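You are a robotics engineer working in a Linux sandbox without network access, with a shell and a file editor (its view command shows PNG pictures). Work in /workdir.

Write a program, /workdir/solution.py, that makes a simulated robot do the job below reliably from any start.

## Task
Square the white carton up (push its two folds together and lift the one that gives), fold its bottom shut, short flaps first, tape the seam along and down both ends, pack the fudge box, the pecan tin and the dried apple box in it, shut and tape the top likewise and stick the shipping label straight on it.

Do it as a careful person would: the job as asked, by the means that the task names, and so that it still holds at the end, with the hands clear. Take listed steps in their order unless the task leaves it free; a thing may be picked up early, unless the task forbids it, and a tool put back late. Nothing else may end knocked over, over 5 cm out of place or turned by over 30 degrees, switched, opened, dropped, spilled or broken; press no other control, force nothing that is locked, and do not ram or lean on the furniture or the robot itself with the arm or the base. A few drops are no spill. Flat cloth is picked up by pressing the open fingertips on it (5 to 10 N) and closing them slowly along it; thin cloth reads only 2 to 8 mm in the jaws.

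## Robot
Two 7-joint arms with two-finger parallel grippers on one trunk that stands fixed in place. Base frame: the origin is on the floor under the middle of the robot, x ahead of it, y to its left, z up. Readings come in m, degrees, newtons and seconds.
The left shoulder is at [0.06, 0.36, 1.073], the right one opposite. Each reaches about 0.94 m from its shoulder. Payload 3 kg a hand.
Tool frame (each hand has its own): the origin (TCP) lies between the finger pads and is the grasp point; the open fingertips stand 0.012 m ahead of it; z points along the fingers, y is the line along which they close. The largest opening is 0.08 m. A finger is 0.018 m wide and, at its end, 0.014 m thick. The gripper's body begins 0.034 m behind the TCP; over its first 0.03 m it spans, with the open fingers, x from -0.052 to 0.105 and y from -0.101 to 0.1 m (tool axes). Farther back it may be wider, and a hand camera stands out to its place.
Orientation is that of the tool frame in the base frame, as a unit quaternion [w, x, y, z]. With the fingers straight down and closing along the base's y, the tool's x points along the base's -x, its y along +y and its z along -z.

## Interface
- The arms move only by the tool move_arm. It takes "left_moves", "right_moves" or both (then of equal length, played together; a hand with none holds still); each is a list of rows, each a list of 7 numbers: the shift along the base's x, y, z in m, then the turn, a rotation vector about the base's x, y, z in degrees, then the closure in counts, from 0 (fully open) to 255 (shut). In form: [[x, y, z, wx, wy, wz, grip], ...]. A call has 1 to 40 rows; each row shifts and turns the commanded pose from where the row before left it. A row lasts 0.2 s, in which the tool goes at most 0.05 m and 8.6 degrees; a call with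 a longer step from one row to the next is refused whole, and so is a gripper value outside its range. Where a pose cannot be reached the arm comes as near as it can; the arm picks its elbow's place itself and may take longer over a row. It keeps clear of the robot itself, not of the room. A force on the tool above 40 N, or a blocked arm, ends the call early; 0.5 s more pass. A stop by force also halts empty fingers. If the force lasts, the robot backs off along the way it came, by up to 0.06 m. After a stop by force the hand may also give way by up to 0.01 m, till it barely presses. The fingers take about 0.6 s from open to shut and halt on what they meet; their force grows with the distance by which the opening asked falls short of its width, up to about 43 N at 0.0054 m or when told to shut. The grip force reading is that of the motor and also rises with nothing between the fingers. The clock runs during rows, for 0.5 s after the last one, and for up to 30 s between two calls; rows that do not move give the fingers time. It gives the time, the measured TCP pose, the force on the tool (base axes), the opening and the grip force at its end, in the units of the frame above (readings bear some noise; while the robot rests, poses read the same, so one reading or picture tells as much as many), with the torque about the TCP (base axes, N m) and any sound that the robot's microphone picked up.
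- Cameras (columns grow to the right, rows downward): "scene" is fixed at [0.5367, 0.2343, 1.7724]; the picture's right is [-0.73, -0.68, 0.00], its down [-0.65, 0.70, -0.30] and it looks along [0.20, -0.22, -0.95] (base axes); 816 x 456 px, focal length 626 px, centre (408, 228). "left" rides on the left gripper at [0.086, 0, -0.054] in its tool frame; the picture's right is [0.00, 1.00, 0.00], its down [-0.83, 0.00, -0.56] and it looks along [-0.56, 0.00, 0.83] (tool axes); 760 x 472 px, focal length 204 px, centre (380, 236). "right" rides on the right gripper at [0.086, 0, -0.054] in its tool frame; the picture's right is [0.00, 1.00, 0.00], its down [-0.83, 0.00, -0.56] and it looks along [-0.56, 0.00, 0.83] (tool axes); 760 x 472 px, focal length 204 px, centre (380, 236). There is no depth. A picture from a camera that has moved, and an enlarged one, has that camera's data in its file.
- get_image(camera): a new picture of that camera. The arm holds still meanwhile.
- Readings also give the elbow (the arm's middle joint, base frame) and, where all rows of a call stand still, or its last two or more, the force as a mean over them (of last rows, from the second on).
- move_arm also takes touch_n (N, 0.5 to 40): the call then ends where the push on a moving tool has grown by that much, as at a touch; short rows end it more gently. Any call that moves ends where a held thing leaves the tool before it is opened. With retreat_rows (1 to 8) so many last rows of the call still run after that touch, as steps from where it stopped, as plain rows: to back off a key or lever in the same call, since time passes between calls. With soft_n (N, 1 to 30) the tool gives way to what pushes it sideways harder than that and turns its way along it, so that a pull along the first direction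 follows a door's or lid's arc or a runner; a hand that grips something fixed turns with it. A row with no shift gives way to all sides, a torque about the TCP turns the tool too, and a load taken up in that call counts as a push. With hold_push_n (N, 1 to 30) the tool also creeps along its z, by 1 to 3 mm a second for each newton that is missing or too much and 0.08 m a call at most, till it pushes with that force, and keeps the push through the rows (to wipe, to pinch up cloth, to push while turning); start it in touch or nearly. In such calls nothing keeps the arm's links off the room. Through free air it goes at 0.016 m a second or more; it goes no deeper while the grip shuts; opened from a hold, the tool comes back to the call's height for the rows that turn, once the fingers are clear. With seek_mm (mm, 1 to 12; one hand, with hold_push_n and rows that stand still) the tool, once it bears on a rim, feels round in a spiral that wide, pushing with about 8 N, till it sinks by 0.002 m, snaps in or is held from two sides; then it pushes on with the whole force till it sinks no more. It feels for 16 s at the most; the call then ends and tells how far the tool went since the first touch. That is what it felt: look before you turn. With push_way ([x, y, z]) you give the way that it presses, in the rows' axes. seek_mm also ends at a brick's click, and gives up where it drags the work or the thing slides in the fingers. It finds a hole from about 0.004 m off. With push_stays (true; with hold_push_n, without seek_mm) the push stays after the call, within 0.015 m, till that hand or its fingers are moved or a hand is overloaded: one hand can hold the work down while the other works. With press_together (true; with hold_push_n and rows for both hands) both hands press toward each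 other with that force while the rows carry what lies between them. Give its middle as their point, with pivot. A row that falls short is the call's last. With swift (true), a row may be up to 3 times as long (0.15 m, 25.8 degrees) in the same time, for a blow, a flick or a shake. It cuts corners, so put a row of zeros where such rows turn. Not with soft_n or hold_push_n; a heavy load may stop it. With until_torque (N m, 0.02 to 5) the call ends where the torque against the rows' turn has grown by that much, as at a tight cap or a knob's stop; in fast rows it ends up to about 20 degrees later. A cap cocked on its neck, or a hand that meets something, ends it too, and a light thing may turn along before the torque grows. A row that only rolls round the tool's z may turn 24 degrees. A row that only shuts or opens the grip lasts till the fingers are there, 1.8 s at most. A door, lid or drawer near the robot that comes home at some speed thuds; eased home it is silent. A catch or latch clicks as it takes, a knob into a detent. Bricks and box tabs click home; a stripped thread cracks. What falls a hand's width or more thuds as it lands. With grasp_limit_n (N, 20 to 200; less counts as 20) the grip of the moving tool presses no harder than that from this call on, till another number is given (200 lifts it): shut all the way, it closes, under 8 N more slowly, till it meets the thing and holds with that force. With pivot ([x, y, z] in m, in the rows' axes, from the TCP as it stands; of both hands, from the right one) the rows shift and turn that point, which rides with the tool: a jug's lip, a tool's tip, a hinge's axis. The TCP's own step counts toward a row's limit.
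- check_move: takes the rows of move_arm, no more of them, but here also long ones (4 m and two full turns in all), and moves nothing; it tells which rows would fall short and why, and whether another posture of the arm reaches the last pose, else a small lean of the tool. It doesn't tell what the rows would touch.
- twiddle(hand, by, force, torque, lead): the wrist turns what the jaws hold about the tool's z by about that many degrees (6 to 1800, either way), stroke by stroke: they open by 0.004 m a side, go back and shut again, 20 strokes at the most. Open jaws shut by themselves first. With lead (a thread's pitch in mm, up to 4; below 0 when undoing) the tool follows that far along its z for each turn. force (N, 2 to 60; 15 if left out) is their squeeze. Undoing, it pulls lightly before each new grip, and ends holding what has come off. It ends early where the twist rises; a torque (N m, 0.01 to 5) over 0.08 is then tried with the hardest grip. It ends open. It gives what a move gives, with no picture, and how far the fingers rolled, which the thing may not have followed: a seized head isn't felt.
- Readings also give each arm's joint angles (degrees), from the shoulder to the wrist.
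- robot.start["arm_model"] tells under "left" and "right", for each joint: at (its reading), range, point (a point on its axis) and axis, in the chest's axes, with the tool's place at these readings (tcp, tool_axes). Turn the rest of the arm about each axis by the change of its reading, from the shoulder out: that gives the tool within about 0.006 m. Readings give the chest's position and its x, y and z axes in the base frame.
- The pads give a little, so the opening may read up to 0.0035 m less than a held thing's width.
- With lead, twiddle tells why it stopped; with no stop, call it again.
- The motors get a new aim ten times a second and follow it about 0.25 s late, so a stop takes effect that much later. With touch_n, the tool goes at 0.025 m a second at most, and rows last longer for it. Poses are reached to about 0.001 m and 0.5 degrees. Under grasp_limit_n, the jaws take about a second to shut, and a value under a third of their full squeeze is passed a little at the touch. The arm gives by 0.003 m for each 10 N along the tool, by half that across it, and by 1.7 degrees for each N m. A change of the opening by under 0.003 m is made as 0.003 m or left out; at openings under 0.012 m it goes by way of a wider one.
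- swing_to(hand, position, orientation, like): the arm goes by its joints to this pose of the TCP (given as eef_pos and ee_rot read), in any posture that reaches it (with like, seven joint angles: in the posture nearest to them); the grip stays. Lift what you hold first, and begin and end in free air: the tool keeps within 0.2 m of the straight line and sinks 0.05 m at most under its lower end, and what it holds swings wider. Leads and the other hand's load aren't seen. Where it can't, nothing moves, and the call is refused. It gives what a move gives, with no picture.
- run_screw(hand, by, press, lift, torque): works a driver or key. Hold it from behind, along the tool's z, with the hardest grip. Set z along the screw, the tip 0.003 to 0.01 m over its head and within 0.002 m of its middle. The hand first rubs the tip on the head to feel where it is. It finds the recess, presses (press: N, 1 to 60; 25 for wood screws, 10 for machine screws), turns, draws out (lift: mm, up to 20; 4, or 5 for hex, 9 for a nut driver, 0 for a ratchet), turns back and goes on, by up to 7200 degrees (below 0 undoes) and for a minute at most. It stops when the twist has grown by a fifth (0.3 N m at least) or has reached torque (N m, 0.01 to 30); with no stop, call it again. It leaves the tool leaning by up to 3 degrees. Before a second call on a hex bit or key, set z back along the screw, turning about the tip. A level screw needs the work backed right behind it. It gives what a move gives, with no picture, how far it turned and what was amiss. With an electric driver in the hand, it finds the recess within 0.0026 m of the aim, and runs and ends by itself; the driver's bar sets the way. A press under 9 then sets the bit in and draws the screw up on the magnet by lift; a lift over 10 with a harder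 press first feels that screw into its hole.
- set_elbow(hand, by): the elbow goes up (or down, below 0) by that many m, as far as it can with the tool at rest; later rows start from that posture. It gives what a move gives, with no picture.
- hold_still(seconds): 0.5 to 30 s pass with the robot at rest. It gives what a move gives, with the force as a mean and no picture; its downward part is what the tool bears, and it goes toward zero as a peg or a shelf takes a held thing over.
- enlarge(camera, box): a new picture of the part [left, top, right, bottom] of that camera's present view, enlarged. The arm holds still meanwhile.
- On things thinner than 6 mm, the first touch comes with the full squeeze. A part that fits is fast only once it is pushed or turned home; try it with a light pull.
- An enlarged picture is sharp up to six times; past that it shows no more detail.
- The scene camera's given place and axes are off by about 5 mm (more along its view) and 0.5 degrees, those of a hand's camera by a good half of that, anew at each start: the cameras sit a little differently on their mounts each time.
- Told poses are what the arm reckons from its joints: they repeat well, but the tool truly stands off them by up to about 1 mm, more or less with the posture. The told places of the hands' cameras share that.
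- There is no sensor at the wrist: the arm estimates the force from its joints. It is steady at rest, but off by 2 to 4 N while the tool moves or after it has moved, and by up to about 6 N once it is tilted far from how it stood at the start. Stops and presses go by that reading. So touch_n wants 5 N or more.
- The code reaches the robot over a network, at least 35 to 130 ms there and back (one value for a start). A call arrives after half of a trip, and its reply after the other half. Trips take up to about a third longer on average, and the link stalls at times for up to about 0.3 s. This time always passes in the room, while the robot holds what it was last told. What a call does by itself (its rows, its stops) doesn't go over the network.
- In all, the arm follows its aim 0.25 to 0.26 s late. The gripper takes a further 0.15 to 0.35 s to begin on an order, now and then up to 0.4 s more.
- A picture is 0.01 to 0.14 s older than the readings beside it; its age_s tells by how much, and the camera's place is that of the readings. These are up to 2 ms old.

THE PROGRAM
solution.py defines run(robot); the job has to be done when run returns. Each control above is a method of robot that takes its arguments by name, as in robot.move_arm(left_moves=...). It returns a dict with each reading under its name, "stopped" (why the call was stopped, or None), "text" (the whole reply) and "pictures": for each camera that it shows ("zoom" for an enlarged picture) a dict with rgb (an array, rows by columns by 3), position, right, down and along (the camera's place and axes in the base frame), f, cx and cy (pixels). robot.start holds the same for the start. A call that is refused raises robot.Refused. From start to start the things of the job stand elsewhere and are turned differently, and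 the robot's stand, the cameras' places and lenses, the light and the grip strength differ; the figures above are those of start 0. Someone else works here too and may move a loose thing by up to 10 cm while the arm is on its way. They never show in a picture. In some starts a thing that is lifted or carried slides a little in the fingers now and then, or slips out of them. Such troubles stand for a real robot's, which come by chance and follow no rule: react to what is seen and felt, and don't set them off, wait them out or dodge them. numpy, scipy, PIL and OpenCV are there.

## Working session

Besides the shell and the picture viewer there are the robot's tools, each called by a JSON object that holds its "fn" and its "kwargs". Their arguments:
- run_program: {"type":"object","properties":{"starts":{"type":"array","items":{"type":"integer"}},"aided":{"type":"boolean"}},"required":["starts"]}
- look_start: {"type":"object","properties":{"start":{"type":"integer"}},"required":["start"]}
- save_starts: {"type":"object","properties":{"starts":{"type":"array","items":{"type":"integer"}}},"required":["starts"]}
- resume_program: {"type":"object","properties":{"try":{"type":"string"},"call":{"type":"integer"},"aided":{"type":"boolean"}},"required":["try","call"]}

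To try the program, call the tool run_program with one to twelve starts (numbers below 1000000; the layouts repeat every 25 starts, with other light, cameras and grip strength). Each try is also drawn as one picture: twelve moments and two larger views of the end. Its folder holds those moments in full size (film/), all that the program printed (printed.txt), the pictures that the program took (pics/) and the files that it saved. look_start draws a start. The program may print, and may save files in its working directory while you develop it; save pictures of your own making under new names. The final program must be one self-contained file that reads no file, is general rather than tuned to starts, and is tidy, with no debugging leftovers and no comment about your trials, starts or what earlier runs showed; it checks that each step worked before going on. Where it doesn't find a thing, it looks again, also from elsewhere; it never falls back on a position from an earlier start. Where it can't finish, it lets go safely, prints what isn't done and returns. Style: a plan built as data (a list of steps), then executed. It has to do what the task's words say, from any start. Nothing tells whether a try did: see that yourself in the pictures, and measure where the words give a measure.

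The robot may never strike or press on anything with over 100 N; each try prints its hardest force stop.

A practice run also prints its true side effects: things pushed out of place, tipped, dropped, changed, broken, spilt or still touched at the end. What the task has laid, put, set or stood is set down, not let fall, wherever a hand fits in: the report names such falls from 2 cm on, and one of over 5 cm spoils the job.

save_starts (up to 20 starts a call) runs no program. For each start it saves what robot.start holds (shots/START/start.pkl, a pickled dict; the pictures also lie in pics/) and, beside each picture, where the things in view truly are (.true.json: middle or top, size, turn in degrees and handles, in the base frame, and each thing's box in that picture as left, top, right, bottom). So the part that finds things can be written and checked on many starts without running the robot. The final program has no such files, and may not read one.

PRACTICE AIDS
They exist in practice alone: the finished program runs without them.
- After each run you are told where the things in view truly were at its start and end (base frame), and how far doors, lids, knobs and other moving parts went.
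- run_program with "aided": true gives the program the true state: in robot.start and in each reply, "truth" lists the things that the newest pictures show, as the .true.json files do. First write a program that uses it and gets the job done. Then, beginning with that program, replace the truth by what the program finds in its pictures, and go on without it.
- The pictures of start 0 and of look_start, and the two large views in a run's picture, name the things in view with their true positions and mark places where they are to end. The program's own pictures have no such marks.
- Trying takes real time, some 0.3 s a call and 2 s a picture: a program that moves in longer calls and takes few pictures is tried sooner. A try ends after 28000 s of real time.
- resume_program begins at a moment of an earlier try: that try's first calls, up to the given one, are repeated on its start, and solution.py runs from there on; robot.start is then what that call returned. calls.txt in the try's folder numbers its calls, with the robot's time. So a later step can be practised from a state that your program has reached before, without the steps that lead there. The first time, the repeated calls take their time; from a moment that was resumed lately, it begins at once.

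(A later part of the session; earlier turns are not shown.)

```bash
cd /workdir; cat src/c_poses.py src/f_run.py; cat mk.py
```

```text
# ---------------------------------------------------------------- hand poses, in the frames of the things

SURVEY = {LEFT: Pose(vec(0.66, 0.52, 0.42), lean(LEFT, 34), OPEN), RIGHT: Pose(vec(0.66, -0.2, 0.42), lean(RIGHT, 34), OPEN)}
HOME = {LEFT: Pose(vec(0.05, 0.25, 0.3), lean(LEFT, 65), OPEN), RIGHT: Pose(vec(-0.07, -0.25, 0.3), lean(RIGHT, 65), OPEN)}
PEERING = {side: Pose(vec(0, side * 0.18, 0.3), lean(side, 40), OPEN) for side in HANDS}
SQUARE = 72
FOLD = (LENGTH + WIDTH) / 2
# While the carton rises: its shear, the squeeze, and the lean and height of the left hand.
RISE = np.array([(2, 0.009, 15, 0.003), (7, 0.009, 15, 0.003), (10, 0.008, 15, 0.003), (16, 0.005, 19, 0.005),
                 (25, 0.004, 25, 0.007), (40, 0.003, 35, 0.0125), (55, 0.002, 45, 0.022), (70, 0.002, 55, 0.03),
                 (80, 0.001, 62, 0.035), (90, 0.0005, 62, 0.035)])
DRAGGING = tip_at(vec(0, -0.025, 0.006), lean(LEFT, 0), 0, 0.07)
GUN_GRASP = Pose(vec(-0.084, -0.0256, 0.035), reaching(30), 0.06)
UNDER_GUN = vec(0, 0.23, 0)
LABEL_LINE = -0.028
PACKING_TILT = 12
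# Where along the carton each of the goods had best lie, and where the hand fits in, upright or dipped sideways.
PACKING_ORDER = {FUDGE: -0.05, TIN: 0.04, APPLE: -0.05}
SLOTS = [(y, 0) for y in sweep(-0.05, 0.05, 0.01)] + [(side * y, side * 20) for side in HANDS for y in (0.037, 0.046, 0.055)]


def both(path):
    return {side: path(side) for side in HANDS}


def gun_grasps(gun, neat):
    """Poses for taking the gun by its handle as it lies on either side at the origin, best first, clear of its side plate."""
    roll, pitch = GUN_RESTS[gun.stance]
    slants = [(0, 0, (0, 30))] if neat else product(
        (0, 12, -12), (-0.018 if roll else 0.004, -0.035, -0.07), ((180, -8), (180, 20), (0, 30), (0, 5)))
    return [Pose(GUN_GRASP.p * (1, cos(roll), 1) + offset * X, rot(X, dip) @ rot(Z, turn) @ reaching(tilt), GUN_GRASP.w).turned(rot(Y, pitch))
            for dip, offset, (turn, tilt) in slants]


def grasps(thing, neat):
    """Poses for taking a thing that rests at the origin, best first. Jaws that close askew turn it to their line."""
    if thing.name == GUN:
        return gun_grasps(thing, neat)
    length, width, height = thing.size
    spare, rolls, tilts = max(0, length - width) / 2, (0, 12, -12, 22, -22, 30, -30), (PACKING_TILT, 0, 25, 38, -12, 50)
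    slants = [(0, 0, PACKING_TILT, 0)] if neat else [
        *product([0], rolls, tilts, sorted({0, -spare, spare}, key=abs)),
        *product((28, -28), rolls, tilts, [0]),
        *product((40, -40, 47, -47), (0, 12, -12), (50, 60), [-spare])]
    turns = sorted(range(0, 360, max(15, thing.period)), key=lambda turn: abs(wrap(thing.yaw + turn + 20)))
    return [Pose(vec(offset, 0, height - (0 if neat else 0.005)), rot(Z, skew) @ rot(X, roll) @ reaching(tilt),
                 OPEN if skew else min(width + 0.022, OPEN)).turned(rot(Z, turn)) for skew, roll, tilt, offset in slants for turn in turns]


def hovering(pose):
    return pose.moved(0.11 * Z).jaws(OPEN)


def packing(y, z, dip):
    return Pose(vec(-0.012, y, z), rot(X, dip) @ reaching(PACKING_TILT), 0)


def squaring(shear, slide, gap=0):
    """Both hands at the folds of a rising carton, in the frame it had when flat."""
    squeeze, tilt, height = (np.interp(shear, RISE[:, 0], column) for column in RISE.T[1:])
    slid = slide * max(0, 1 - cos(shear) / cos(40))
    inset = (height * cos(shear) / sin(shear) if shear > 30 else 0) - BOARD * sin(shear)
    foot = FOLD - slid - inset - squeeze + gap
    head = FOLD - LENGTH - slid - WIDTH * cos(shear) - BOARD * sin(shear) + squeeze - gap
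    return {LEFT: tip_at(vec(0, foot, height), lean(LEFT, tilt), PAD, 0.03),
            RIGHT: tip_at(vec(0, head, 0.0035 + 0.146 * sin(shear)), lean(RIGHT, 20), PAD, 0.03)}


def locking(angle, gap=0):
    """The shut left fingers as they fold in the near short flap of the squared, lying carton."""
    along, normal = vec(-cos(angle), -sin(angle), 0), vec(-sin(angle), cos(angle), 0)
    R = rot(Z, max(15, (angle - 30) * 0.62)) @ lean(LEFT, 72)
    corners = block((-PAD, PAD), (-FINGER, FINGER), [0]) @ R.T
    point = vec(-0.0455, LENGTH / 2, 0.095) + 0.06 * along + normal * (BOARD + gap - (corners @ normal).min())
    return tip_at(point, R, 0, 0)


def lifting(rim, angle, opening, lift=0):
    """The left hand on the upper flap of a lying carton that is turned up by the angle."""
    half = (rim + FLAP) / 2
    pinch = Pose(vec(SIDE - BOARD / 2, 0.06, half - 0.011), lean(LEFT, 40), opening).turned(rot(Y, angle - 90))
    return pinch.moved(Z * (SIDE * cos(angle) + half * sin(angle) + lift))


def clasping(side, angle, squeeze, lift=0):
    """A hand on an end wall of the carton that is turned from its flaps onto its side by the angle."""
    point = rot(Y, angle) @ vec(-0.05, side * (END - squeeze), 0.06) + Z * (SIDE * sin(angle) + 0.09 * cos(angle) + lift)
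    roll = rot(Y, angle - 75)
    return tip_at(point + PAD * roll @ Z, roll @ lean(side, 81), PAD, 0.02)


def pushing_in(side, rim, angle, gap=0):
    """Fingertips on the outside of a short flap."""
    along, normal = vec(0, -side * sin(angle), cos(angle)), vec(0, side * cos(angle), sin(angle))
    R = lean(side, 70)
    gap += BOARD + max(0, -2 * PAD * R[:, 0] @ normal)
    point = vec(0, side * LENGTH / 2, rim - 0.003) + along * np.interp(angle, (-65, 0), (0.056, 0.036)) + gap * normal
    return tip_at(point, R, -PAD, 0.05)


def pushing_out(side, rim, angle, gap=0):
    """Fingertips on the inside of a short flap that is folded out by the angle."""
    along, normal = vec(0, side * sin(angle), cos(angle)), vec(0, -side * cos(angle), sin(angle))
    point = vec(0, side * LENGTH / 2, rim - 0.005) + 0.058 * along + normal * (gap + 0.006 * cos(min(90, 3 * angle)))
    return tip_at(point, lean(side, 20), -PAD, 0.04)


def bridging(rim, y, z):
    """The open left hand, with a finger over each short flap."""
    return tip_at(vec(0.005, y, rim + z), rot(Z, 180) @ reaching(18), -PAD, OPEN)


def pinching(side, carton, angle, opening, tilt, out=0):
    """The left hand on the end of the far long flap, or the right one on that of the near one."""
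    hinge = vec(side * WIDTH / 2, side * (0.096 + out - WIDTH / 2 * cos(carton.shear)), carton.rim + 0.0005)
    return Pose(vec(side * BOARD / 2, 0, 0.058), lean(side, tilt), opening).turned(rot(Y, -side * angle)).moved(hinge)


def holding(rim, z, opening, out=0):
    """The right hand over the end of the seam, with a finger on each long flap."""
    return tip_at(vec(0, -0.085 - out, rim + z), lean(RIGHT, 55), -PAD, opening)


def backing(carton, z, gap=0.003):
    """The right fingertips behind the end wall."""
    return Place(0, -END - gap, carton.shear - 90).pose(tip_at((carton.rim + z) * Z, lean(RIGHT, 55), PAD, 0.07))


def sliding(side, carton, gap, tilt=79):
    """A hand on a long flap of the spread carton, or on an end wall of another; it has hold where the gap is below zero."""
    if carton.spread:
        return pinching(side, carton, carton.far if side == LEFT else carton.near, 0.04 * (gap >= 0), 72, max(0, gap))
    return tip_at(vec(0, side * (END + gap), carton.rim - 0.014), lean(side, tilt), PAD, 0.06)


def nudging(rim, half, offset, side, angle, gap=0, lift=0):
    """Shut fingers against a wall near its corner, for turning the carton on the spot."""
    R = lean(LEFT, 25) if side == LEFT else rot(Z, -30) @ lean(RIGHT, 35)
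    normal = side * rot(Z, angle) @ X
    along = np.cross(Z, normal)
    tips = block((-PAD, PAD), (-FINGER, FINGER), (-0.008, TIP)) @ R.T
    point = normal * (half + gap - (tips @ normal).min()) + along * (offset - tips.mean(0) @ along)
    return Pose(point + Z * (rim + lift - 0.022 - tips[:, 2].min()), R, 0)


def rolling(y, z, slant):
    """The hand that has the gun's roller at (0, y, z) and its handle slanted to the left from upright."""
    axes = np.column_stack([vec(0, -sin(slant), -cos(slant)), vec(0, -cos(slant), sin(slant)), -X])
    return GUN_GRASP.jaws(0).moved(-ROLLER).turned(axes).moved(vec(0, y, z))


def passing(roll=0):
    """The left hand as it holds the gun up, and the right one at the handle's end, rolled round it."""
    left = Place(0.67, -0.18, -30).pose(rolling(0, 0.11, 10))
    axes = left.R @ GUN_GRASP.R.T
    end = vec(HANDLE[0, 0] + 0.008, *HANDLE.mean(axis=0)[1:])
    return left, Pose(left.p + axes @ (end - GUN_GRASP.p), axes @ rot(X, roll) @ reaching(90), 0)


def toppling(gun):
    """For each side that the gun can be tipped onto from its edge, the proper one first: where it would lie, and strokes that do it."""
    parts, proper = gun.resting(BASE).solids(), sin(GUN_RESTS[gun.stance][0])
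    marks = [0.095 * Z] + [middle for middle in (part.mean(axis=0) for part in parts) if middle[2] > 0.1]
    return [(gun.place.point(np.vstack(parts) @ rot(X, 90 * side) + 0.04 * side * Y),
             [[gun.place.pose(Pose(mark + side * y * Y, rot(Z, turn) @ reaching(tilt), 0)) for y in (-0.06, 0.75 * mark[2] - 0.04)]
              for mark, tilt, turn in product(marks, (20, 40, 60, 80), range(0, 360, 30))]) for side in (proper, -proper)]


def drawing(gun, shoulder):
    """For each way that leads toward the shoulder: where the gun would lie, and strokes that press on its roll and draw it there."""
    middle = gun.solids([ROLL])[0].mean(axis=0)
    place, z = Place(*middle[:2], bearing(middle - shoulder)), middle[2] + (0.042 if gun.stance > 1 else 0.018)
    presses = [place.pose(tip_at(vec(-inset, 0, z), reaching(tilt) @ rot(Z, spin), 0 if spin else -PAD * (tilt > 25), 0 if spin else 0.02))
               for inset, spin in (product([0.012], (0, 90, -90)) if gun.stance > 1 else product((0.02, 0.038), [0]))
               for tilt in range(0, 50, 7)]
    shifts = [rot(Z, place.yaw + turn) @ vec(-0.11, 0, 0) for turn in sorted(range(-80, 81, 20), key=abs)]
    return [(gun.roof() + shift, [[press.moved(0.022 * Z), press, press.moved(shift)] for press in presses]) for shift in shifts]


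def nipping(x, z, opening=0, pitch=42):
    """Jaws above one another that point along x and down by the pitch."""
    return Pose(vec(x, 0, z), reaching(90 - pitch) @ rot(Z, 90), opening)


def peeling(x, z, opening=0):
    """The jaws at the free edge of the label on its feeder, shifted by x and z."""
    return nipping(LABEL[0, 0] + x, LABEL[0, 2] + z, opening)


def sticking(y, z, opening=0, pitch=35):
    """The right hand with the label, over the near half of the lid."""
    return nipping(y, ON_BOTTOM + z, opening, pitch).turned(rot(Z, 90)).moved(LABEL_LINE * X)


def dabbing(y, z, opening=0.04):
    """The left fingertips over the label on the lid."""
    return tip_at(vec(LABEL_LINE, y, ON_BOTTOM + z), lean(LEFT, 40), -PAD, opening)


def clears(pose, chart, margin=0.003):
    """Whether the hand stays above the heights of the chart."""
    points = hand_points(pose)
    return (points[:, 2] > cells(chart, points) + margin).all()


def ceiling(points):
    """A chart of how high a thing may stand without meeting the points."""
    chart = np.ones(GRID.shape[:2], np.float32)
    np.minimum.at(chart.reshape(-1), cells(np.arange(chart.size).reshape(chart.shape), points), points[:, 2])
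    return cv2.erode(chart, np.ones((5, 5)))


def pokes(points, limit):
    """Whether any of the points stands higher than the chart allows."""
    return (cells(limit, points) < points[..., 2] + 0.003).any(axis=-1)


LID = lattice(((-SIDE, SIDE), (-END, END), (ON_BOTTOM, ON_BOTTOM)), 0.015)
# How low the carton and the hands come around the place where it is worked on.
WORK_ROOM = np.vstack([[rot(Z, turn) @ (0.133, 0, 0) for turn in range(0, 360, 6)]] + [lattice((xs, ys, (z, z)), 0.015) for xs, ys, z in [
    ((-0.1, 0.1), (-0.12, 0.12), 0.0),
    ((-0.12, 0.12), (-0.12, 0.12), 0.06),
    ((-0.1, 0.1), (-0.19, 0.19), 0.05),
    ((-0.08, 0.08), (-0.21, 0.21), 0.015),
    ((-0.06, 0.08), (-0.26, 0.26), 0.067),
    ((-0.12, -0.06), (-0.26, 0.26), 0.045),
    ((-0.24, -0.14), (-0.22, -0.12), 0.03),
    ((0.14, 0.22), (0.12, 0.22), 0.05),
]])


# A step that fails is begun again from so many steps back.
Step = namedtuple("Step", "what action arguments back", defaults=[(), 0])
PLAN = [
    Step("find the things", Job.survey),
    Step("make room", Job.clear_table),
    Step("square the carton up", Job.square_up, back=1),
    Step("stand it bottom up", Job.stand_up),
    Step("fold the bottom's short flaps", Job.fold_short_flaps),
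    Step("fold the bottom's long flaps", Job.fold_long_flaps, back=1),
    Step("tape one half of the bottom", Job.tape_half),
    Step("turn the carton round", Job.spin),
    Step("tape the other half of the bottom", Job.tape_half),
    Step("lay the carton on its side", Job.lay_down),
    Step("stand it on its bottom", Job.stand_up),
    Step("spread the top's short flaps", Job.spread_short_flaps),
    Step("spread the top's long flaps", Job.spread_long_flaps),
    *(Step(f"pack the {name}", Job.pack, (name,)) for name in PACKING_ORDER),
    Step("fold the top's short flaps", Job.fold_short_flaps),
    Step("fold the top's long flaps", Job.fold_long_flaps, back=1),
    Step("tape one half of the top", Job.tape_half),
    Step("turn the carton round again", Job.spin),
    Step("tape the other half of the top", Job.tape_half),
    Step("lay the label on the lid", Job.lay_label),
    Step("press the label down", Job.press_label),
    Step("put the tape gun back", Job.return_gun),
]
ATTEMPTS = 6


def run(robot):
    job, index, failures, upset = Job(robot), 0, Counter(), False
    while index < len(PLAN):
        step = PLAN[index]
        try:
            if upset:
                job.recover()
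            step.action(job, *step.arguments)
            index, upset = index + 1, False
        except (Trouble, robot.Refused) as trouble:
            print(f"Could not {step.what}: {trouble}.")
            job.let_go()
            failures[index] += 1
            if failures[index] == ATTEMPTS:
                print("Not done: " + "; ".join(later.what for later in PLAN[index:]) + ".")
                return
            index, upset = index - step.back, True
    print("The carton is packed, taped and labelled.")
import sys,glob,pickle,base64,py_compile,os
cfg={k:eval(v) for k,v in(a.split('=') for a in sys.argv[1:] if '=' in a)}
s=''.join(open(f).read() for f in sorted(glob.glob('src/*.py')))
if 'final' not in sys.argv:
    if 'run' in cfg:
        d=glob.glob(f"runs/{cfg['run']:03d}_start{cfg.get('s','*')}")[0];n,start,state=pickle.load(open(f"{d}/ck_{cfg.get('ck',cfg['first'])}.pkl",'rb'))
        cfg.update(call=n,start=base64.b64encode(pickle.dumps(start)),state=state);print('resume',os.path.basename(d),'call',n)
    s+='\nCFG='+repr(cfg)+'\n'+open('dev/truth.py').read()+(open('dev/extra.py').read() if 'extra' in sys.argv else '')+open('dev/hook.py').read()
open('solution.py','w').write(s);py_compile.compile('solution.py',doraise=True)
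```

```bash
cd /workdir; cat src/e_job.py
```

```text
# ---------------------------------------------------------------- the job

class Job(Handling):
    """The steps of the job. Each raises Trouble unless it has worked, and can then be begun again."""

    def survey(self):
        scene = self.scene
        for views in self.lookouts():
            scene.chart_table(views)
            if not scene.carton:
                scene.seek_flat_carton(views)
            missing = [name for name in KINDS if name not in scene.things and not scene.seek(name, views)]
            if scene.carton and not missing:
                scene.chart_clutter(views)
                self.station = self.choose_station()
                return
        raise Trouble("not found: " + ", ".join(missing or [CARTON]))

    def choose_station(self):
        """The place to work on the carton: well on the table, clear of fixed things and within reach."""
        scene = self.scene
        spots = GRID[(GRID[..., 0] > 0.54) & (GRID[..., 0] < 0.82) & (abs(GRID[..., 1] - 0.15) < 0.25)][::3]
        fixed, fringe = (scene.heights([*LOOSE, CARTON], margin) for margin in (0.01, 0.025))
        loose = [scene.heights_of(name) for name in LOOSE]
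        needed = ceiling(np.vstack([scene.things[GUN].roof(), hand_points(scene.things[GUN].pose(GUN_GRASP)),
                                    hand_points(scene.things[FEEDER].pose(peeling(-0.02, 0.007, 0.024)))]))
        stretch = np.linalg.norm(spots[:, :2] - self.rig.arms[RIGHT].shoulder[:2], axis=1)
        farthest, choices = pinching(LEFT, scene.carton._replace(shear=90, rim=ON_BOTTOM), -35, 0, 72), []
        for yaw in range(-10, 6, 5):
            room, lid = (spots[:, None] + points @ rot(Z, yaw).T for points in (WORK_ROOM, LID))
            feet = spots[:, None] + block((-0.095, 0.095), (-END, END), [0]) @ rot(Z, yaw).T
            cost = 60 * np.maximum(0, stretch - 0.79) + 15 * abs(spots[:, 0] - 0.67) + 10 * abs(spots[:, 1] - 0.13) + 0.03 * abs(yaw)
            cost += 500 * np.maximum(0, 0.015 - self.rig.arms[LEFT].slack(farthest.turned(rot(Z, yaw)).moved(spots)))
            cost += 500 * cells(depth(~scene.table), feet).max(axis=1)
            cost += 20 * np.maximum(0, 0.16 - cells(depth(scene.table), spots + rot(Z, yaw) @ UNDER_GUN))
            cost += (3 * (cells(fixed, room) > room[..., 2]) + 0.15 * (cells(fringe, room) > room[..., 2])).sum(axis=1)
            cost += sum((cells(chart, room) > room[..., 2]).any(axis=1) for chart in loose) + 4 * pokes(lid, needed)
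            choices.append((cost.min(), Place(*spots[cost.argmin(), :2], yaw)))
        return min(choices)[1]

    # -------- squaring and turning the carton

    def squaring_place(self):
        """The best place to square the carton at, and the room that it takes there and on the way there."""
        scene, start = self.scene, self.scene.carton.place
        stages = [squaring(2, 0, 0.022), squaring(40, 0.14), squaring(90, 0.14)]
        sheet = lattice(((-0.127, 0.127), (-FOLD, FOLD), (0, 0)), 0.015)
        needs = [sheet] + [hand_points(pose) for stage in stages for pose in stage.values()]
        if start.yaw < -90:
            needs += [sheet @ rot(Z, turn) for turn in range(15, 180, 15)]
        needs = np.vstack(needs)
        needs = needs[needs[:, 2] < 0.08]
        charts = [(40, scene.heights(but=[*LOOSE, CARTON]))] + [(2, scene.heights_of(name)) for name in LOOSE]
        offside = depth(depth(scene.table) < 0.03)

        def room(place):
            way = [start.toward(place._replace(yaw=start.yaw), part).point(sheet) for part in (0.5, 1)]
            return np.vstack([place.point(needs), *way])

        def cost(place):
            points = room(place)
            slack = min(self.rig.arms[side].slack(place.pose(stage[side])) for stage in stages for side in HANDS)
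            cramp = self.rig.arms[LEFT].slack(place.shifted(0, -0.06).pose(lifting(ON_FLAPS, 0, 0).backed(0.05))) - 0.43
            hits = [weight * min(1, (cells(chart, points) > points[:, 2]).sum() / weight) for weight, chart in charts]
            return (sum(hits) + 300 * max(0, 0.015 - slack) + 15 * max(0, 0.68 - place.x) + (place != start) + 5 * place.distance(start)
                    + 200 * max(0, cramp) + 300 * cells(offside, place.point(block([-0.05], (-0.18, FOLD), [0]))).max())

        shifts = [(x, y) for x in sweep(-0.1, 0.1, 0.02) for y in sweep(-0.1, 0.14, 0.02)]
        yaws = {wrap(start.yaw, 180), self.station.yaw}
        best = min([start] + [Place(start.x + x, start.y + y, yaw) for x, y in shifts for yaw in yaws],
                   key=lambda place: cost(place) + 100 * (place.yaw < -90))
        return best, room(best)

    def drag(self, goal):
        """Press on the flat carton and slide it to the goal."""
        rig, carton = self.rig, self.scene.carton
        start = carton.place
        path = [start.pose(DRAGGING)] + [goal._replace(yaw=yaw).pose(DRAGGING) for yaw in sweep(start.yaw, goal.yaw, 4)]
        self.outcomes = [carton.at(start.toward(goal, part)) for part in (0.4, 0.7, 1)]
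        self.travel(BASE, {LEFT: path[0].moved(0.025 * Z)}, 0.14, {LEFT: path})
        rig.move(start, {LEFT: [DRAGGING]}, 0.004)
        rig.move(BASE, {LEFT: path}, 0.01)
        rig.shift(LEFT, 0.03 * Z, 0.01)
        self.observe(*self.outcomes[1:])

    def clear_table(self):
        """Move aside what would be in the way of the work, and the carton to where both its folds are free."""
        self.go_home(*HANDS)
        for _ in range(4):
            goal, room = self.squaring_place()
            for name in (TIN, APPLE, FUDGE, GUN):
                self.make_handy(name, np.vstack([room, self.station.point(WORK_ROOM)]))
            carton = self.scene.carton
            if (goal.distance(carton) < 0.01 and abs(goal.yaw - carton.yaw) < 4) or carton.shear > 15:
                return
            self.drag(goal)
        raise Trouble("the carton does not slide to where there is room")

    def square_up(self):
        """Push the folds together, lift the right one, and fold a short flap in to keep the carton square."""
        rig, carton = self.rig, self.scene.carton
        if carton.shear > SQUARE:
            return
        shear = carton.shear if carton.shear > 15 else 2
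        place = carton.place.shifted(0, WIDTH / 2 * (cos(shear) - 1))
        slide = float(np.clip(WIDTH / 2 - place.local(self.station.point((0, 0, 0)))[1], 0.08, 0.14))
        squared, ready = place.shifted(0, WIDTH / 2 - slide), squaring(shear, 0, 0.022)
        stages = both(lambda side: [squaring(angle, slide)[side] for angle in [shear, *RISE[RISE[:, 0] > shear + 3, 0]]])
        reach_in = [tip_at(vec(0, 0.14, 0.06), lean(LEFT, 60), PAD, 0.03), locking(0, 0.03), locking(0, 0.004)]
        fold_in = [locking(angle) for angle in sweep(0, 110, 5)]
        then = {**stages, LEFT: stages[LEFT] + [pose.moved((WIDTH / 2 - slide) * Y) for pose in reach_in + fold_in]}
        self.outcomes = [carton.at(squared, shear=angle) for angle in (40, 85)]
        self.travel(place, both(lambda side: ready[side].moved(0.02 * Z)), 0.14, then, direct=True)
        rig.move(place, both(lambda side: [ready[side]]), 0.005)
        rig.move(place, both(lambda side: stages[side][:3]), 0.003)
        rig.move(place, both(lambda side: stages[side][2:]), 0.007, 3.5)
        rig.grip([RIGHT], 0.07)
        rig.shift(RIGHT, -0.009 * Z, 0.002)
        rig.move(squared, {LEFT: reach_in}, 0.02)
        rig.move(squared, {LEFT: fold_in}, 0.007)
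        rig.move(squared, {LEFT: [locking(angle) for angle in sweep(105, 30, 15)] + [locking(30, 0.04)]}, 0.02)
        rig.move(squared, {RIGHT: [tip_at(vec(0, -0.125, 0.175), lean(RIGHT, 20), PAD, 0.07)]}, 0.01)
        if self.observe(carton.at(squared, shear=85, left=50)).shear < SQUARE:
            raise Trouble("the carton has not stayed square")

    def stand_up(self):
        """Take the carton by a long flap and stand it at the station, mouth up."""
        rig, carton = self.rig, self.scene.carton
        if carton.lying:
            rim, place = carton.rim, carton.place
            ready = place.pose(lifting(rim, 0, 0.05))
            path = [place.toward(self.station, angle / 90).pose(lifting(rim, angle, 0, 0.004 + 0.004 * sin(2 * angle))) for angle in sweep(0, 90, 5)]
            self.outcomes = [carton.at(place.toward(self.station, part), lying=part < 0.5) for part in (0.4, 0.6, 1)]
            self.travel(BASE, {LEFT: ready.backed(0.05)}, 0.24, {LEFT: path}, direct=True)
            rig.move(BASE, {LEFT: [ready]}, 0.02)
            self.pinch(LEFT)
            rig.move(BASE, {LEFT: path}, 0.02, 6)
            rig.grip([LEFT], 0.03)
            rig.move(BASE, {LEFT: [rig.aim[LEFT].backed(0.06)]})
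            if self.observe(*self.outcomes[::2]).lying:
                raise Trouble("the carton has not stood up")
        self.centre()

    def lay_down(self):
        """Clasp the carton between both hands and lay it on its side, its open end toward the left shoulder."""
        rig, scene = self.rig, self.scene
        if scene.carton.lying:
            return
        ready, chart = both(lambda side: clasping(side, 0, -0.012)), scene.heights(but=[CARTON], margin=0.025)
        if not all(clears(scene.carton.place.pose(pose), chart) for pose in ready.values()):
            self.slide(self.station)
        place, goal = scene.carton.place, self.station._replace(yaw=min(self.station.yaw, -2))
        self.outcomes = [Carton(*goal, 180 - scene.carton.shear, 0, 0, 0, 0, ON_BOTTOM, True)]
        rig.fly(place, both(lambda side: [clasping(side, 0, -0.02, 0.05), ready[side]]))
        rig.move(place, both(lambda side: [clasping(side, 0, 0.007)]), 0.004)
        rig.move(BASE, both(lambda side: [place.toward(goal, angle / 90).pose(clasping(side, angle, 0.007, 0.008))
                                          for angle in sweep(0, 90, 6)]), 0.014, 6.5)
        rig.move(goal, both(lambda side: [clasping(side, 90, 0.007, 0.001), clasping(side, 90, -0.003, 0.001)]), 0.004)
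        rig.move(goal, both(lambda side: [clasping(side, 90, -0.02), clasping(side, 90, -0.03, 0.1)]), 0.03)
        if not self.observe().lying:
            raise Trouble("the carton has not turned over")

    def spin(self):
        """Turn the shut carton by quarter turns till its taped end has come to the right."""
        rig, scene = self.rig, self.scene
        for _ in range(6):
            scene.carton = scene.carton._replace(yaw=self.station.yaw + (scene.carton.yaw - self.station.yaw + 15) % 180 - 15)
            if scene.carton.yaw < self.station.yaw + 25:
                if self.taped(RIGHT):
                    return
                self.centre()
            carton, turned = scene.carton, scene.carton.yaw - self.station.yaw
            wall, half, offset = (0, SIDE, 0.085) if turned < 75 else (90, END, 0.042)
            place, at, first = carton.place._replace(yaw=self.station.yaw), partial(nudging, carton.rim, half, offset), turned - wall
            self.outcomes = [carton._replace(yaw=place.yaw + wall + angle) for angle in (45, 90)]
            rig.fly(place, {side: [at(side, first, 0.015, 0.06)] for side in HANDS})
            rig.move(place, {side: [at(side, first, 0.015)] for side in HANDS}, 0.02)
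            if max(rig.give(side)[2] for side in HANDS) > 0.008:
                raise Trouble("a finger has come down on the carton")
            rig.move(place, {side: [at(side, angle) for angle in sweep(first, 90, 5)] for side in HANDS}, 0.012)
            rig.move(place, {side: [at(side, 90, 0.012), at(side, 90, 0.015, 0.06)] for side in HANDS}, 0.02)
            self.observe(self.outcomes[1])
        raise Trouble("the carton has not turned round")

    # -------- flaps

    def fold_short_flaps(self):
        """Fold both short flaps in and leave the left hand holding them down."""
        rig, carton = self.rig, self.scene.carton
        if max(carton.near, carton.far) > 25 and min(carton.left, carton.right) > 45:
            return
        place, rim = carton.place, carton.rim
        start = {LEFT: carton.left, RIGHT: carton.right}
        ready = both(lambda side: pushing_in(side, rim, start[side], 0.008 if start[side] < -20 else 0.014))
        rig.fly(place, both(lambda side: [ready[side].moved((0, side * 0.035, 0.08))]))
        rig.move(place, both(lambda side: [ready[side].moved((0, side * 0.035, 0.008)), ready[side]]), 0.03)
        together = abs(start[LEFT] - start[RIGHT]) < 30
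        for sides in [HANDS] if together else [[side] for side in sorted(HANDS, key=start.get, reverse=True)]:
            count = len(sweep(start[sides[0]], 103, 8))
            rig.move(place, {side: [pushing_in(side, rim, angle) for angle in np.linspace(start[side], 103, count)]
                             + [pushing_in(side, rim, 103, -0.006)] for side in sides}, 0.008)
        rig.move(place, {LEFT: [pushing_in(LEFT, rim, angle, 0.004) for angle in (90, 60)]
                         + [tip_at(vec(0, 0.13, rim + 0.09), lean(LEFT, 60), PAD, 0.05)]}, 0.02)
        place = self.observe(carton._replace(left=58, right=105), hands=[LEFT]).place
        rig.fly(place, {LEFT: [bridging(rim, 0.07, 0.11), bridging(rim, 0.02, 0.06)]})
        rig.move(place, {LEFT: [bridging(rim, 0.016, 0.04), bridging(rim, 0.004, 0.015), bridging(rim, 0, -0.004)]}, 0.008)
        rig.move(place, {RIGHT: [pushing_in(RIGHT, rim, 90, 0.01), tip_at(vec(-0.02, -0.15, rim + 0.045), lean(RIGHT, 70), PAD, 0.05)]}, 0.02)
        if self.observe(self.scene.carton._replace(left=90, right=90), hands=[RIGHT]).right < 68:
            raise Trouble("the short flaps are not down")
        self.scene.carton = self.scene.carton._replace(far=carton.far)

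    def fold_long_flaps(self):
        """Crease both long flaps in over the short ones, which then stay under them."""
        rig, carton = self.rig, self.scene.carton
        place, rim, tilt = carton.place, carton.rim, 85

        def seize(side, angle):
            rig.fly(place, {side: [pinching(side, carton, angle, 0.05, tilt, 0.06).moved(0.04 * Z),
                                   pinching(side, carton, angle, 0.05, tilt, 0.04)]},
                    {side: [pinching(side, carton, later, 0, tilt) for later in (angle, 40, 75)]}, direct=True)
            rig.move(place, {side: [pinching(side, carton, angle, 0.05, tilt)]}, 0.02)
            self.pinch(side)

        def bend(sides, first, last, step=5):
            rig.move(place, {side: [pinching(side, carton, angle, 0, tilt) for angle in sweep(first, last, step)] for side in sides}, 0.015)

        def release(side):
            rig.grip([side], 0.03)
            rig.move(place, {side: [pinching(side, carton, 45, 0.03, tilt, 0.045)]}, 0.02)

        seize(RIGHT, carton.near)
        bend([RIGHT], carton.near, 40)
        rig.move(BASE, {LEFT: [rig.aim[LEFT].backed(0.11).jaws(0.05)]}, 0.03)
        bend([RIGHT], 40, 74)
        rig.fly(place, {LEFT: [tip_at(vec(0.05, 0.17, carton.rim + 0.13), lean(LEFT, 60), PAD, 0.05)]})
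        seize(LEFT, carton.far)
        bend([LEFT], carton.far, 75)
        bend(HANDS, 70, 50, 8)
        release(RIGHT)
        rig.fly(place, {RIGHT: [holding(rim, 0.1, OPEN, 0.06), holding(rim, 0.07, OPEN).moved(-0.007 * X)]})
        rig.move(place, {RIGHT: [holding(rim, 0.05, OPEN).moved(-0.007 * X), holding(rim, 0.036, OPEN)]}, 0.005)
        release(LEFT)
        rig.move(place, {RIGHT: [holding(rim, 0.03, OPEN), holding(rim, 0.012, 0.05), holding(rim, 0, 0.03)]}, 0.004)
        rig.move(place, {RIGHT: [holding(rim, 0.08, 0.05)]}, 0.012)
        carton = self.observe(carton._replace(near=47, far=45))
        if min(carton.near, carton.far) < 30:
            raise Trouble("the long flaps have not stayed folded")

    def spread_short_flaps(self):
        """Crease the short flaps outward so that a hand fits in."""
        rig, carton = self.rig, self.scene.carton
        place, rim, first = carton.place, carton.rim, min(0, -carton.left, -carton.right)
        rig.fly(place, both(lambda side: [pushing_out(side, rim, first, 0.015).moved(0.05 * Z)]))
        rig.move(place, both(lambda side: [pushing_out(side, rim, first, 0.012)]), 0.02)
        rig.move(place, both(lambda side: [pushing_out(side, rim, angle) for angle in sweep(first, 120, 6)]), 0.008)
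        rig.move(place, both(lambda side: [pushing_out(side, rim, angle) for angle in sweep(105, 60, 15)]
                             + [pushing_out(side, rim, 50, 0.05)]), 0.02)
        if not self.observe(carton._replace(left=-64, right=-64)).spread:
            raise Trouble("the short flaps have not stayed open")

    def spread_long_flaps(self):
        rig, carton = self.rig, self.scene.carton
        place, start = carton.place, {LEFT: carton.far, RIGHT: carton.near}
        reachable = [angle for angle in range(-60, -35, 5) if rig.arms[LEFT].slack(place.pose(pinching(LEFT, carton, angle, 0, 72))) > 0.02]
        peak = {LEFT: min(reachable, default=-35), RIGHT: -72}

        def clear(side, angle, opening, *shifts):
            return [pinching(side, carton, angle, opening, 72, out).moved(lift * Z) for out, lift in shifts]

        bends = both(lambda side: [pinching(side, carton, angle, 0, 72)
                                   for angle in np.r_[np.linspace(start[side], peak[side], 14), peak[side] * sweep(0.85, 0.5, 0.12)]])
        rig.fly(place, both(lambda side: clear(side, start[side], 0.04, (0.04, 0.07))), bends, direct=True)
        rig.move(place, both(lambda side: clear(side, start[side], 0.04, (0.03, 0.03), (0, 0))), 0.02)
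        self.pinch(*HANDS)
        rig.move(place, bends, 0.015)
        rig.grip(HANDS, 0.03)
        rig.move(place, both(lambda side: clear(side, peak[side] / 2, 0.03, (0.04, 0.01), (0.06, 0.1))), 0.02)
        carton = self.observe(carton._replace(near=peak[RIGHT] / 2, far=peak[LEFT] / 2))
        if carton.near > -20 or carton.far > -5:
            raise Trouble("the long flaps have not stayed open")

    # -------- taping

    def taped(self, side):
        """Whether the last look showed tape on that half of the seam and down that end of the carton."""
        carton = self.scene.carton
        strips = [block((-0.01, 0.01), side * sweep(0.01, 0.1, 0.01), [carton.rim + 0.002]),
                  block((-0.008, 0, 0.008), [side * END], carton.rim - sweep(0.012, 0.036, 0.006))]
        return all(self.views[side].shows((*TAPE, RED), carton.place.point(strip)).mean() > 0.7 for strip in strips)

    def hold_shut(self):
        """Bring both long flaps down with the right hand and press the carton onto the table."""
        rig, carton = self.rig, self.scene.carton
        place, rim, ajar = carton.place, carton.rim, min(carton.near, carton.far) < 75
        rig.fly(place, {RIGHT: [holding(rim, 0.1, OPEN, 0.04), holding(rim, 0.07, OPEN)]})
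        if ajar:
            rig.move(place, {RIGHT: [holding(rim, 0.03, OPEN), holding(rim, 0.012, 0.05)]}, 0.005)
            place = self.observe(carton._replace(near=78, far=78), hands=[LEFT]).place
        rig.move(place, {RIGHT: [holding(rim, 0.01, 0.03)]}, 0.004 if ajar else 0.02)
        rig.move(place, {RIGHT: [holding(rim, -0.003, 0.03)]}, 0.003)
        if ajar and rig.give(RIGHT)[2] > 0.0085:
            raise Trouble("the long flaps have caught on each other")
        rig.shift(RIGHT, float(np.clip(rig.give(RIGHT)[2] - 0.0105, -0.01, 0.005)) * Z, 0.003)
        self.observe(self.scene.carton._replace(near=90, far=90, left=90, right=90), hands=[LEFT])

    def feel(self, place, poses, direction, force):
        """Step the gun through the poses till the push on it has grown by the force or pries the jaws; give that pose's index."""
        rig, direction, pushes, shut = self.rig, rot(Z, place.yaw) @ direction, [], self.rig.opening(LEFT)
        for index, pose in enumerate(poses):
            rig.move(place, {LEFT: [pose] * 3}, 0.003)
            pushes.append(rig.force(LEFT) @ direction)
            if pushes[-1] > np.mean(sorted(pushes)[:2]) + force or rig.opening(LEFT) > shut + 0.0006:
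                return index
        return -1

    def roll_tape(self):
        """Roll tape from past the middle of the seam to its left end and, against the right hand, down the wall; then cut it."""
        rig, carton = self.rig, self.scene.carton
        place, rim = carton.place, carton.rim

        def at(y, z, slant):
            on_wall = y > END + 0.008 or z < 0
            return Place(0, y, on_wall * (carton.shear - 90)).pose(rolling(0, rim + z, slant))

        # The more level the gun, the harder it can press on the wall without turning in the jaws.
        chart = self.scene.heights(but=[GUN, CARTON])
        level = next((slant for slant in (82, 74) if clears(place.pose(at(0.125, -0.045, slant)), chart, 0.008)), 66)
        course = [at(0.1, 0.05, 48), at(-0.008, 0.05, 50), at(-0.008, 0.028, 50), at(0.106, 0.012, 50),
                  at(0.125, -0.045, level), at(0.13, -0.045, 28), at(0.21, -0.03, 35)]
        low, raised = self.poise()
        self.carry(low)
        rig.move(BASE, {LEFT: [raised]})
        rig.limber(LEFT, [place.pose(pose) for pose in course])
        self.check_held()
        rig.move(place, {LEFT: course[:3]})
        heights = sweep(0.023, 0.003, 0.002)
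        z = heights[self.feel(place, [at(-0.008, z, 50) for z in heights], Z, 6)]
        rig.move(place, {LEFT: [at(0.106, z - 0.0005, 50)]}, 0.006)
        rig.move(place, {RIGHT: [holding(rim, 0.012, 0.03), backing(carton, 0.027, 0.014), backing(carton, -0.012, 0.014), backing(carton, -0.012)]}, 0.012)
        corner = [at(END + 0.0145 * sin(angle), z - 0.009 * (1 - cos(angle)), 50 + angle / 6) for angle in range(0, 91, 15)]
        rig.move(place, {LEFT: corner}, 0.004, 4)
        ys, z = sweep(END + 0.018, END - 0.014, 0.002), z - 0.017
        rig.move(place, {LEFT: [at(ys[0], z, slant) for slant in sweep(65, level, 6)[1:]]}, 0.012)
        y = ys[self.feel(place, [at(y, z, level) for y in ys], Y, 5.5)] - 0.0025
        rig.move(place, {LEFT: [at(y, -0.045, level)], RIGHT: [backing(carton, -0.04)]}, 0.005)
        slants = sweep(level, 28, 7)[1:]
        rig.move(place, {LEFT: [at(y + max(0, 0.02 * sin(47 - slant)), -0.045, slant) for slant in slants],
                         RIGHT: [backing(carton, np.interp(slant, (35, 55), (-0.025, -0.04))) for slant in slants]}, 0.013, 3.6)
        rig.move(place, {LEFT: [at(0.17, -0.045, 28)], RIGHT: [backing(carton, -0.025, 0.025)]}, 0.008)
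        rig.move(place, {LEFT: course[-1:], RIGHT: [backing(carton, 0.06, 0.03)]})

    def tape_half(self):
        """Hold the flaps shut, tape the left half of the seam and the left end, and put the gun down."""
        self.ready_gun()
        self.centre()
        if self.taped(LEFT):
            return
        self.hold_shut()
        self.take(self.approach(GUN, neat=True))
        self.roll_tape()
        self.set_down(self.scene.things[GUN].place)
        self.observe()
        if not self.taped(LEFT):
            raise Trouble("the tape has not stuck")

    def return_gun(self):
        gun, home = self.scene.things[GUN], self.gun_home
        vacant = not cells(self.scene.heights(but=[GUN, "clutter"], margin=0), gun.at(home).roof()).any()
        if vacant and (home.distance(gun) > 0.03 or abs(wrap(gun.yaw - home.yaw)) > 15) and self.choose_hold(GUN, spot=home):
            self.transfer(GUN, spot=home)

    # -------- packing and labelling

    def slot(self, thing):
        """The hand's pose for letting go of a thing low in the carton, clear of what is in it, and how the thing then lies."""
        (_, width, height), place, arm = thing.size, self.scene.carton.place, self.rig.arms[self.held.hand]
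        chart, choices = self.scene.heights(but=[thing.name, CARTON, "clutter"], margin=0), []
        for y, dip in SLOTS:
            lands = y + height * sin(dip)
            packed = thing.resting(place.shifted(packing(y, 0, dip).p[0], lands))
            under = np.maximum(cells(chart, packed.roof()), FLOOR)
            touching = under.max() + height * cos(dip) + width / 2 * abs(sin(dip))
            points = hand_points(place.pose(packing(y, 0, dip).jaws(width + 0.012)))
            z = max(touching + 0.003 * (dip == 0), 0.047 if dip else 0.071, (cells(chart, points) - points[:, 2]).max() + 0.003)
            cost = 30 * (z - touching) + 200 * max(0, under.max() + height - 0.087) + (under < under.max() - 0.005).mean()
            cost += 500 * max(0, 0.004 - arm.slack(place.pose(packing(y, 0.2, dip))))
            choices.append((cost + 0.01 * abs(dip) + 5 * abs(lands - PACKING_ORDER[thing.name]), y, z, dip, packed._replace(lift=under.max())))
        _, y, z, dip, packed = min(choices)
        return packing(y, z, dip), packed

    def packed(self, thing):
        return self.scene.carton.holds(thing) and thing.roof()[:, 2].max() < ON_BOTTOM - 0.005

    def pack(self, name):
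        rig, scene = self.rig, self.scene
        if self.packed(scene.things[name]):
            return
        self.make_handy(name)
        self.centre()
        self.take(self.approach(name, neat=True))
        (down, packed), place, hand = self.slot(scene.things[name]), scene.carton.place, self.held.hand
        above = down.moved((0.13 + packed.size[2] - down.p[2]) * Z)
        self.carry(place.pose(above))
        rig.move(place, {hand: [down.moved(0.045 * Z)]}, 0.02)
        self.lower(place.pose(down))
        loose = down.jaws(packed.size[1] + 0.012)
        rig.grip([hand], loose.w)
        self.held, scene.things[name] = None, packed
        rig.move(place, {hand: [loose.moved((0.22 - down.p[2]) * Z)]}, 0.025)
        if not self.packed(self.sight(name, hand)):
            raise Trouble(f"the {name} is not down in the carton")
        self.observe()

    def labelled(self):
        """Whether the last look showed the label over the near half of the tape, its edge along the seam."""
        xs, ys = sweep(-0.018, 0.018, 0.001), sweep(-0.045, 0.02, 0.004)
        bare = self.views[RIGHT].shows(TAPE, self.scene.carton.place.point(block(xs, ys, [ON_BOTTOM + 0.002])))
        covered = np.ptp(xs) * (~bare).reshape(len(xs), -1).mean(axis=0)
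        return covered.min() > 0.012 and abs(np.polyfit(ys, covered, 1)[0]) < sin(10)

    def lay_label(self):
        """Peel the label off the feeder, roll it onto the lid, and pin it there while the fingers come off its glue."""
        rig, scene = self.rig, self.scene
        if self.labelled():
            return
        feeder, place, hover = scene.things[FEEDER].place, scene.carton.place, peeling(-0.04, 0.16)
        nip = [peeling(-0.018, 0.007, 0.024), peeling(0.004, 0.007, 0.024), peeling(0.006, 0.014, 0.012), peeling(0.009, 0.023)]
        lift = [peeling(x, z) for x, z in ((0.006, 0.035), (-0.006, 0.06), (-0.03, 0.1))]
        way = [Place(*feeder.toward(place, 0.4)[:2], 40).pose(nipping(-0.04, 0.26, pitch=58)), place.pose(sticking(-0.035, 0.16))]
        roll = [sticking(y, z) for y, z in ((-0.035, 0.082), (-0.05, 0.065), (-0.06, 0.046), (-0.065, 0.028))]
        self.travel(feeder, {RIGHT: hover.jaws(OPEN)}, then={RIGHT: nip + lift})
        feeder = self.sight(FEEDER, RIGHT).place
        rig.move(feeder, {RIGHT: nip[:1]}, 0.025)
        for pose in nip[1:]:
            rig.move(feeder, {RIGHT: [pose]}, 0.005, grasp_limit_n=200)
        rig.grip([RIGHT], 0)
        rig.move(feeder, {RIGHT: lift + [hover]}, 0.012)
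        if scene.look(RIGHT)[0].shows(WHITE, feeder.point(lattice(((0, 0.05), (-0.03, 0.03), LABEL[:2, 2]), 0.005))).mean() > 0.4:
            raise Trouble("the label has stayed on the feeder")
        rig.fly(BASE, {RIGHT: way}, {RIGHT: [place.pose(pose) for pose in roll]}, direct=True)
        rig.move(place, {RIGHT: roll}, 0.005)
        rig.fly(place, {LEFT: [dabbing(0.06, 0.1), dabbing(0.022, 0.02)]})
        rig.move(place, {LEFT: [dabbing(0.022, -0.002)]}, 0.003)
        rig.grip([RIGHT], 0.012)
        rig.move(place, {RIGHT: [sticking(-0.095, 0.028, 0.012)]}, 0.003)
        rig.move(place, {RIGHT: [sticking(-0.19, 0.11, 0.012)], LEFT: [dabbing(0.022, 0.03)]}, 0.03)
        self.observe()
        if not self.labelled():
            raise Trouble("the label does not lie straight on the lid")

    def press_label(self):
        rig, place = self.rig, self.scene.carton.place
        rig.fly(place, {LEFT: [dabbing(0.06, 0.1), dabbing(0.032, 0.02)]})
        for opening, ys in ((0.04, sweep(0.032, -0.063, 0.02)), (0.012, sweep(-0.054, 0.022, 0.04))):
            rig.move(place, {LEFT: [dabbing(y, z, opening) for y in ys for z in (0.009, 0.004, 0.001, -0.002, -0.002, 0.009)]})
        rig.shift(LEFT, 0.03 * Z)
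        self.observe()
        if not self.labelled():
            raise Trouble("the label has not stuck")
```

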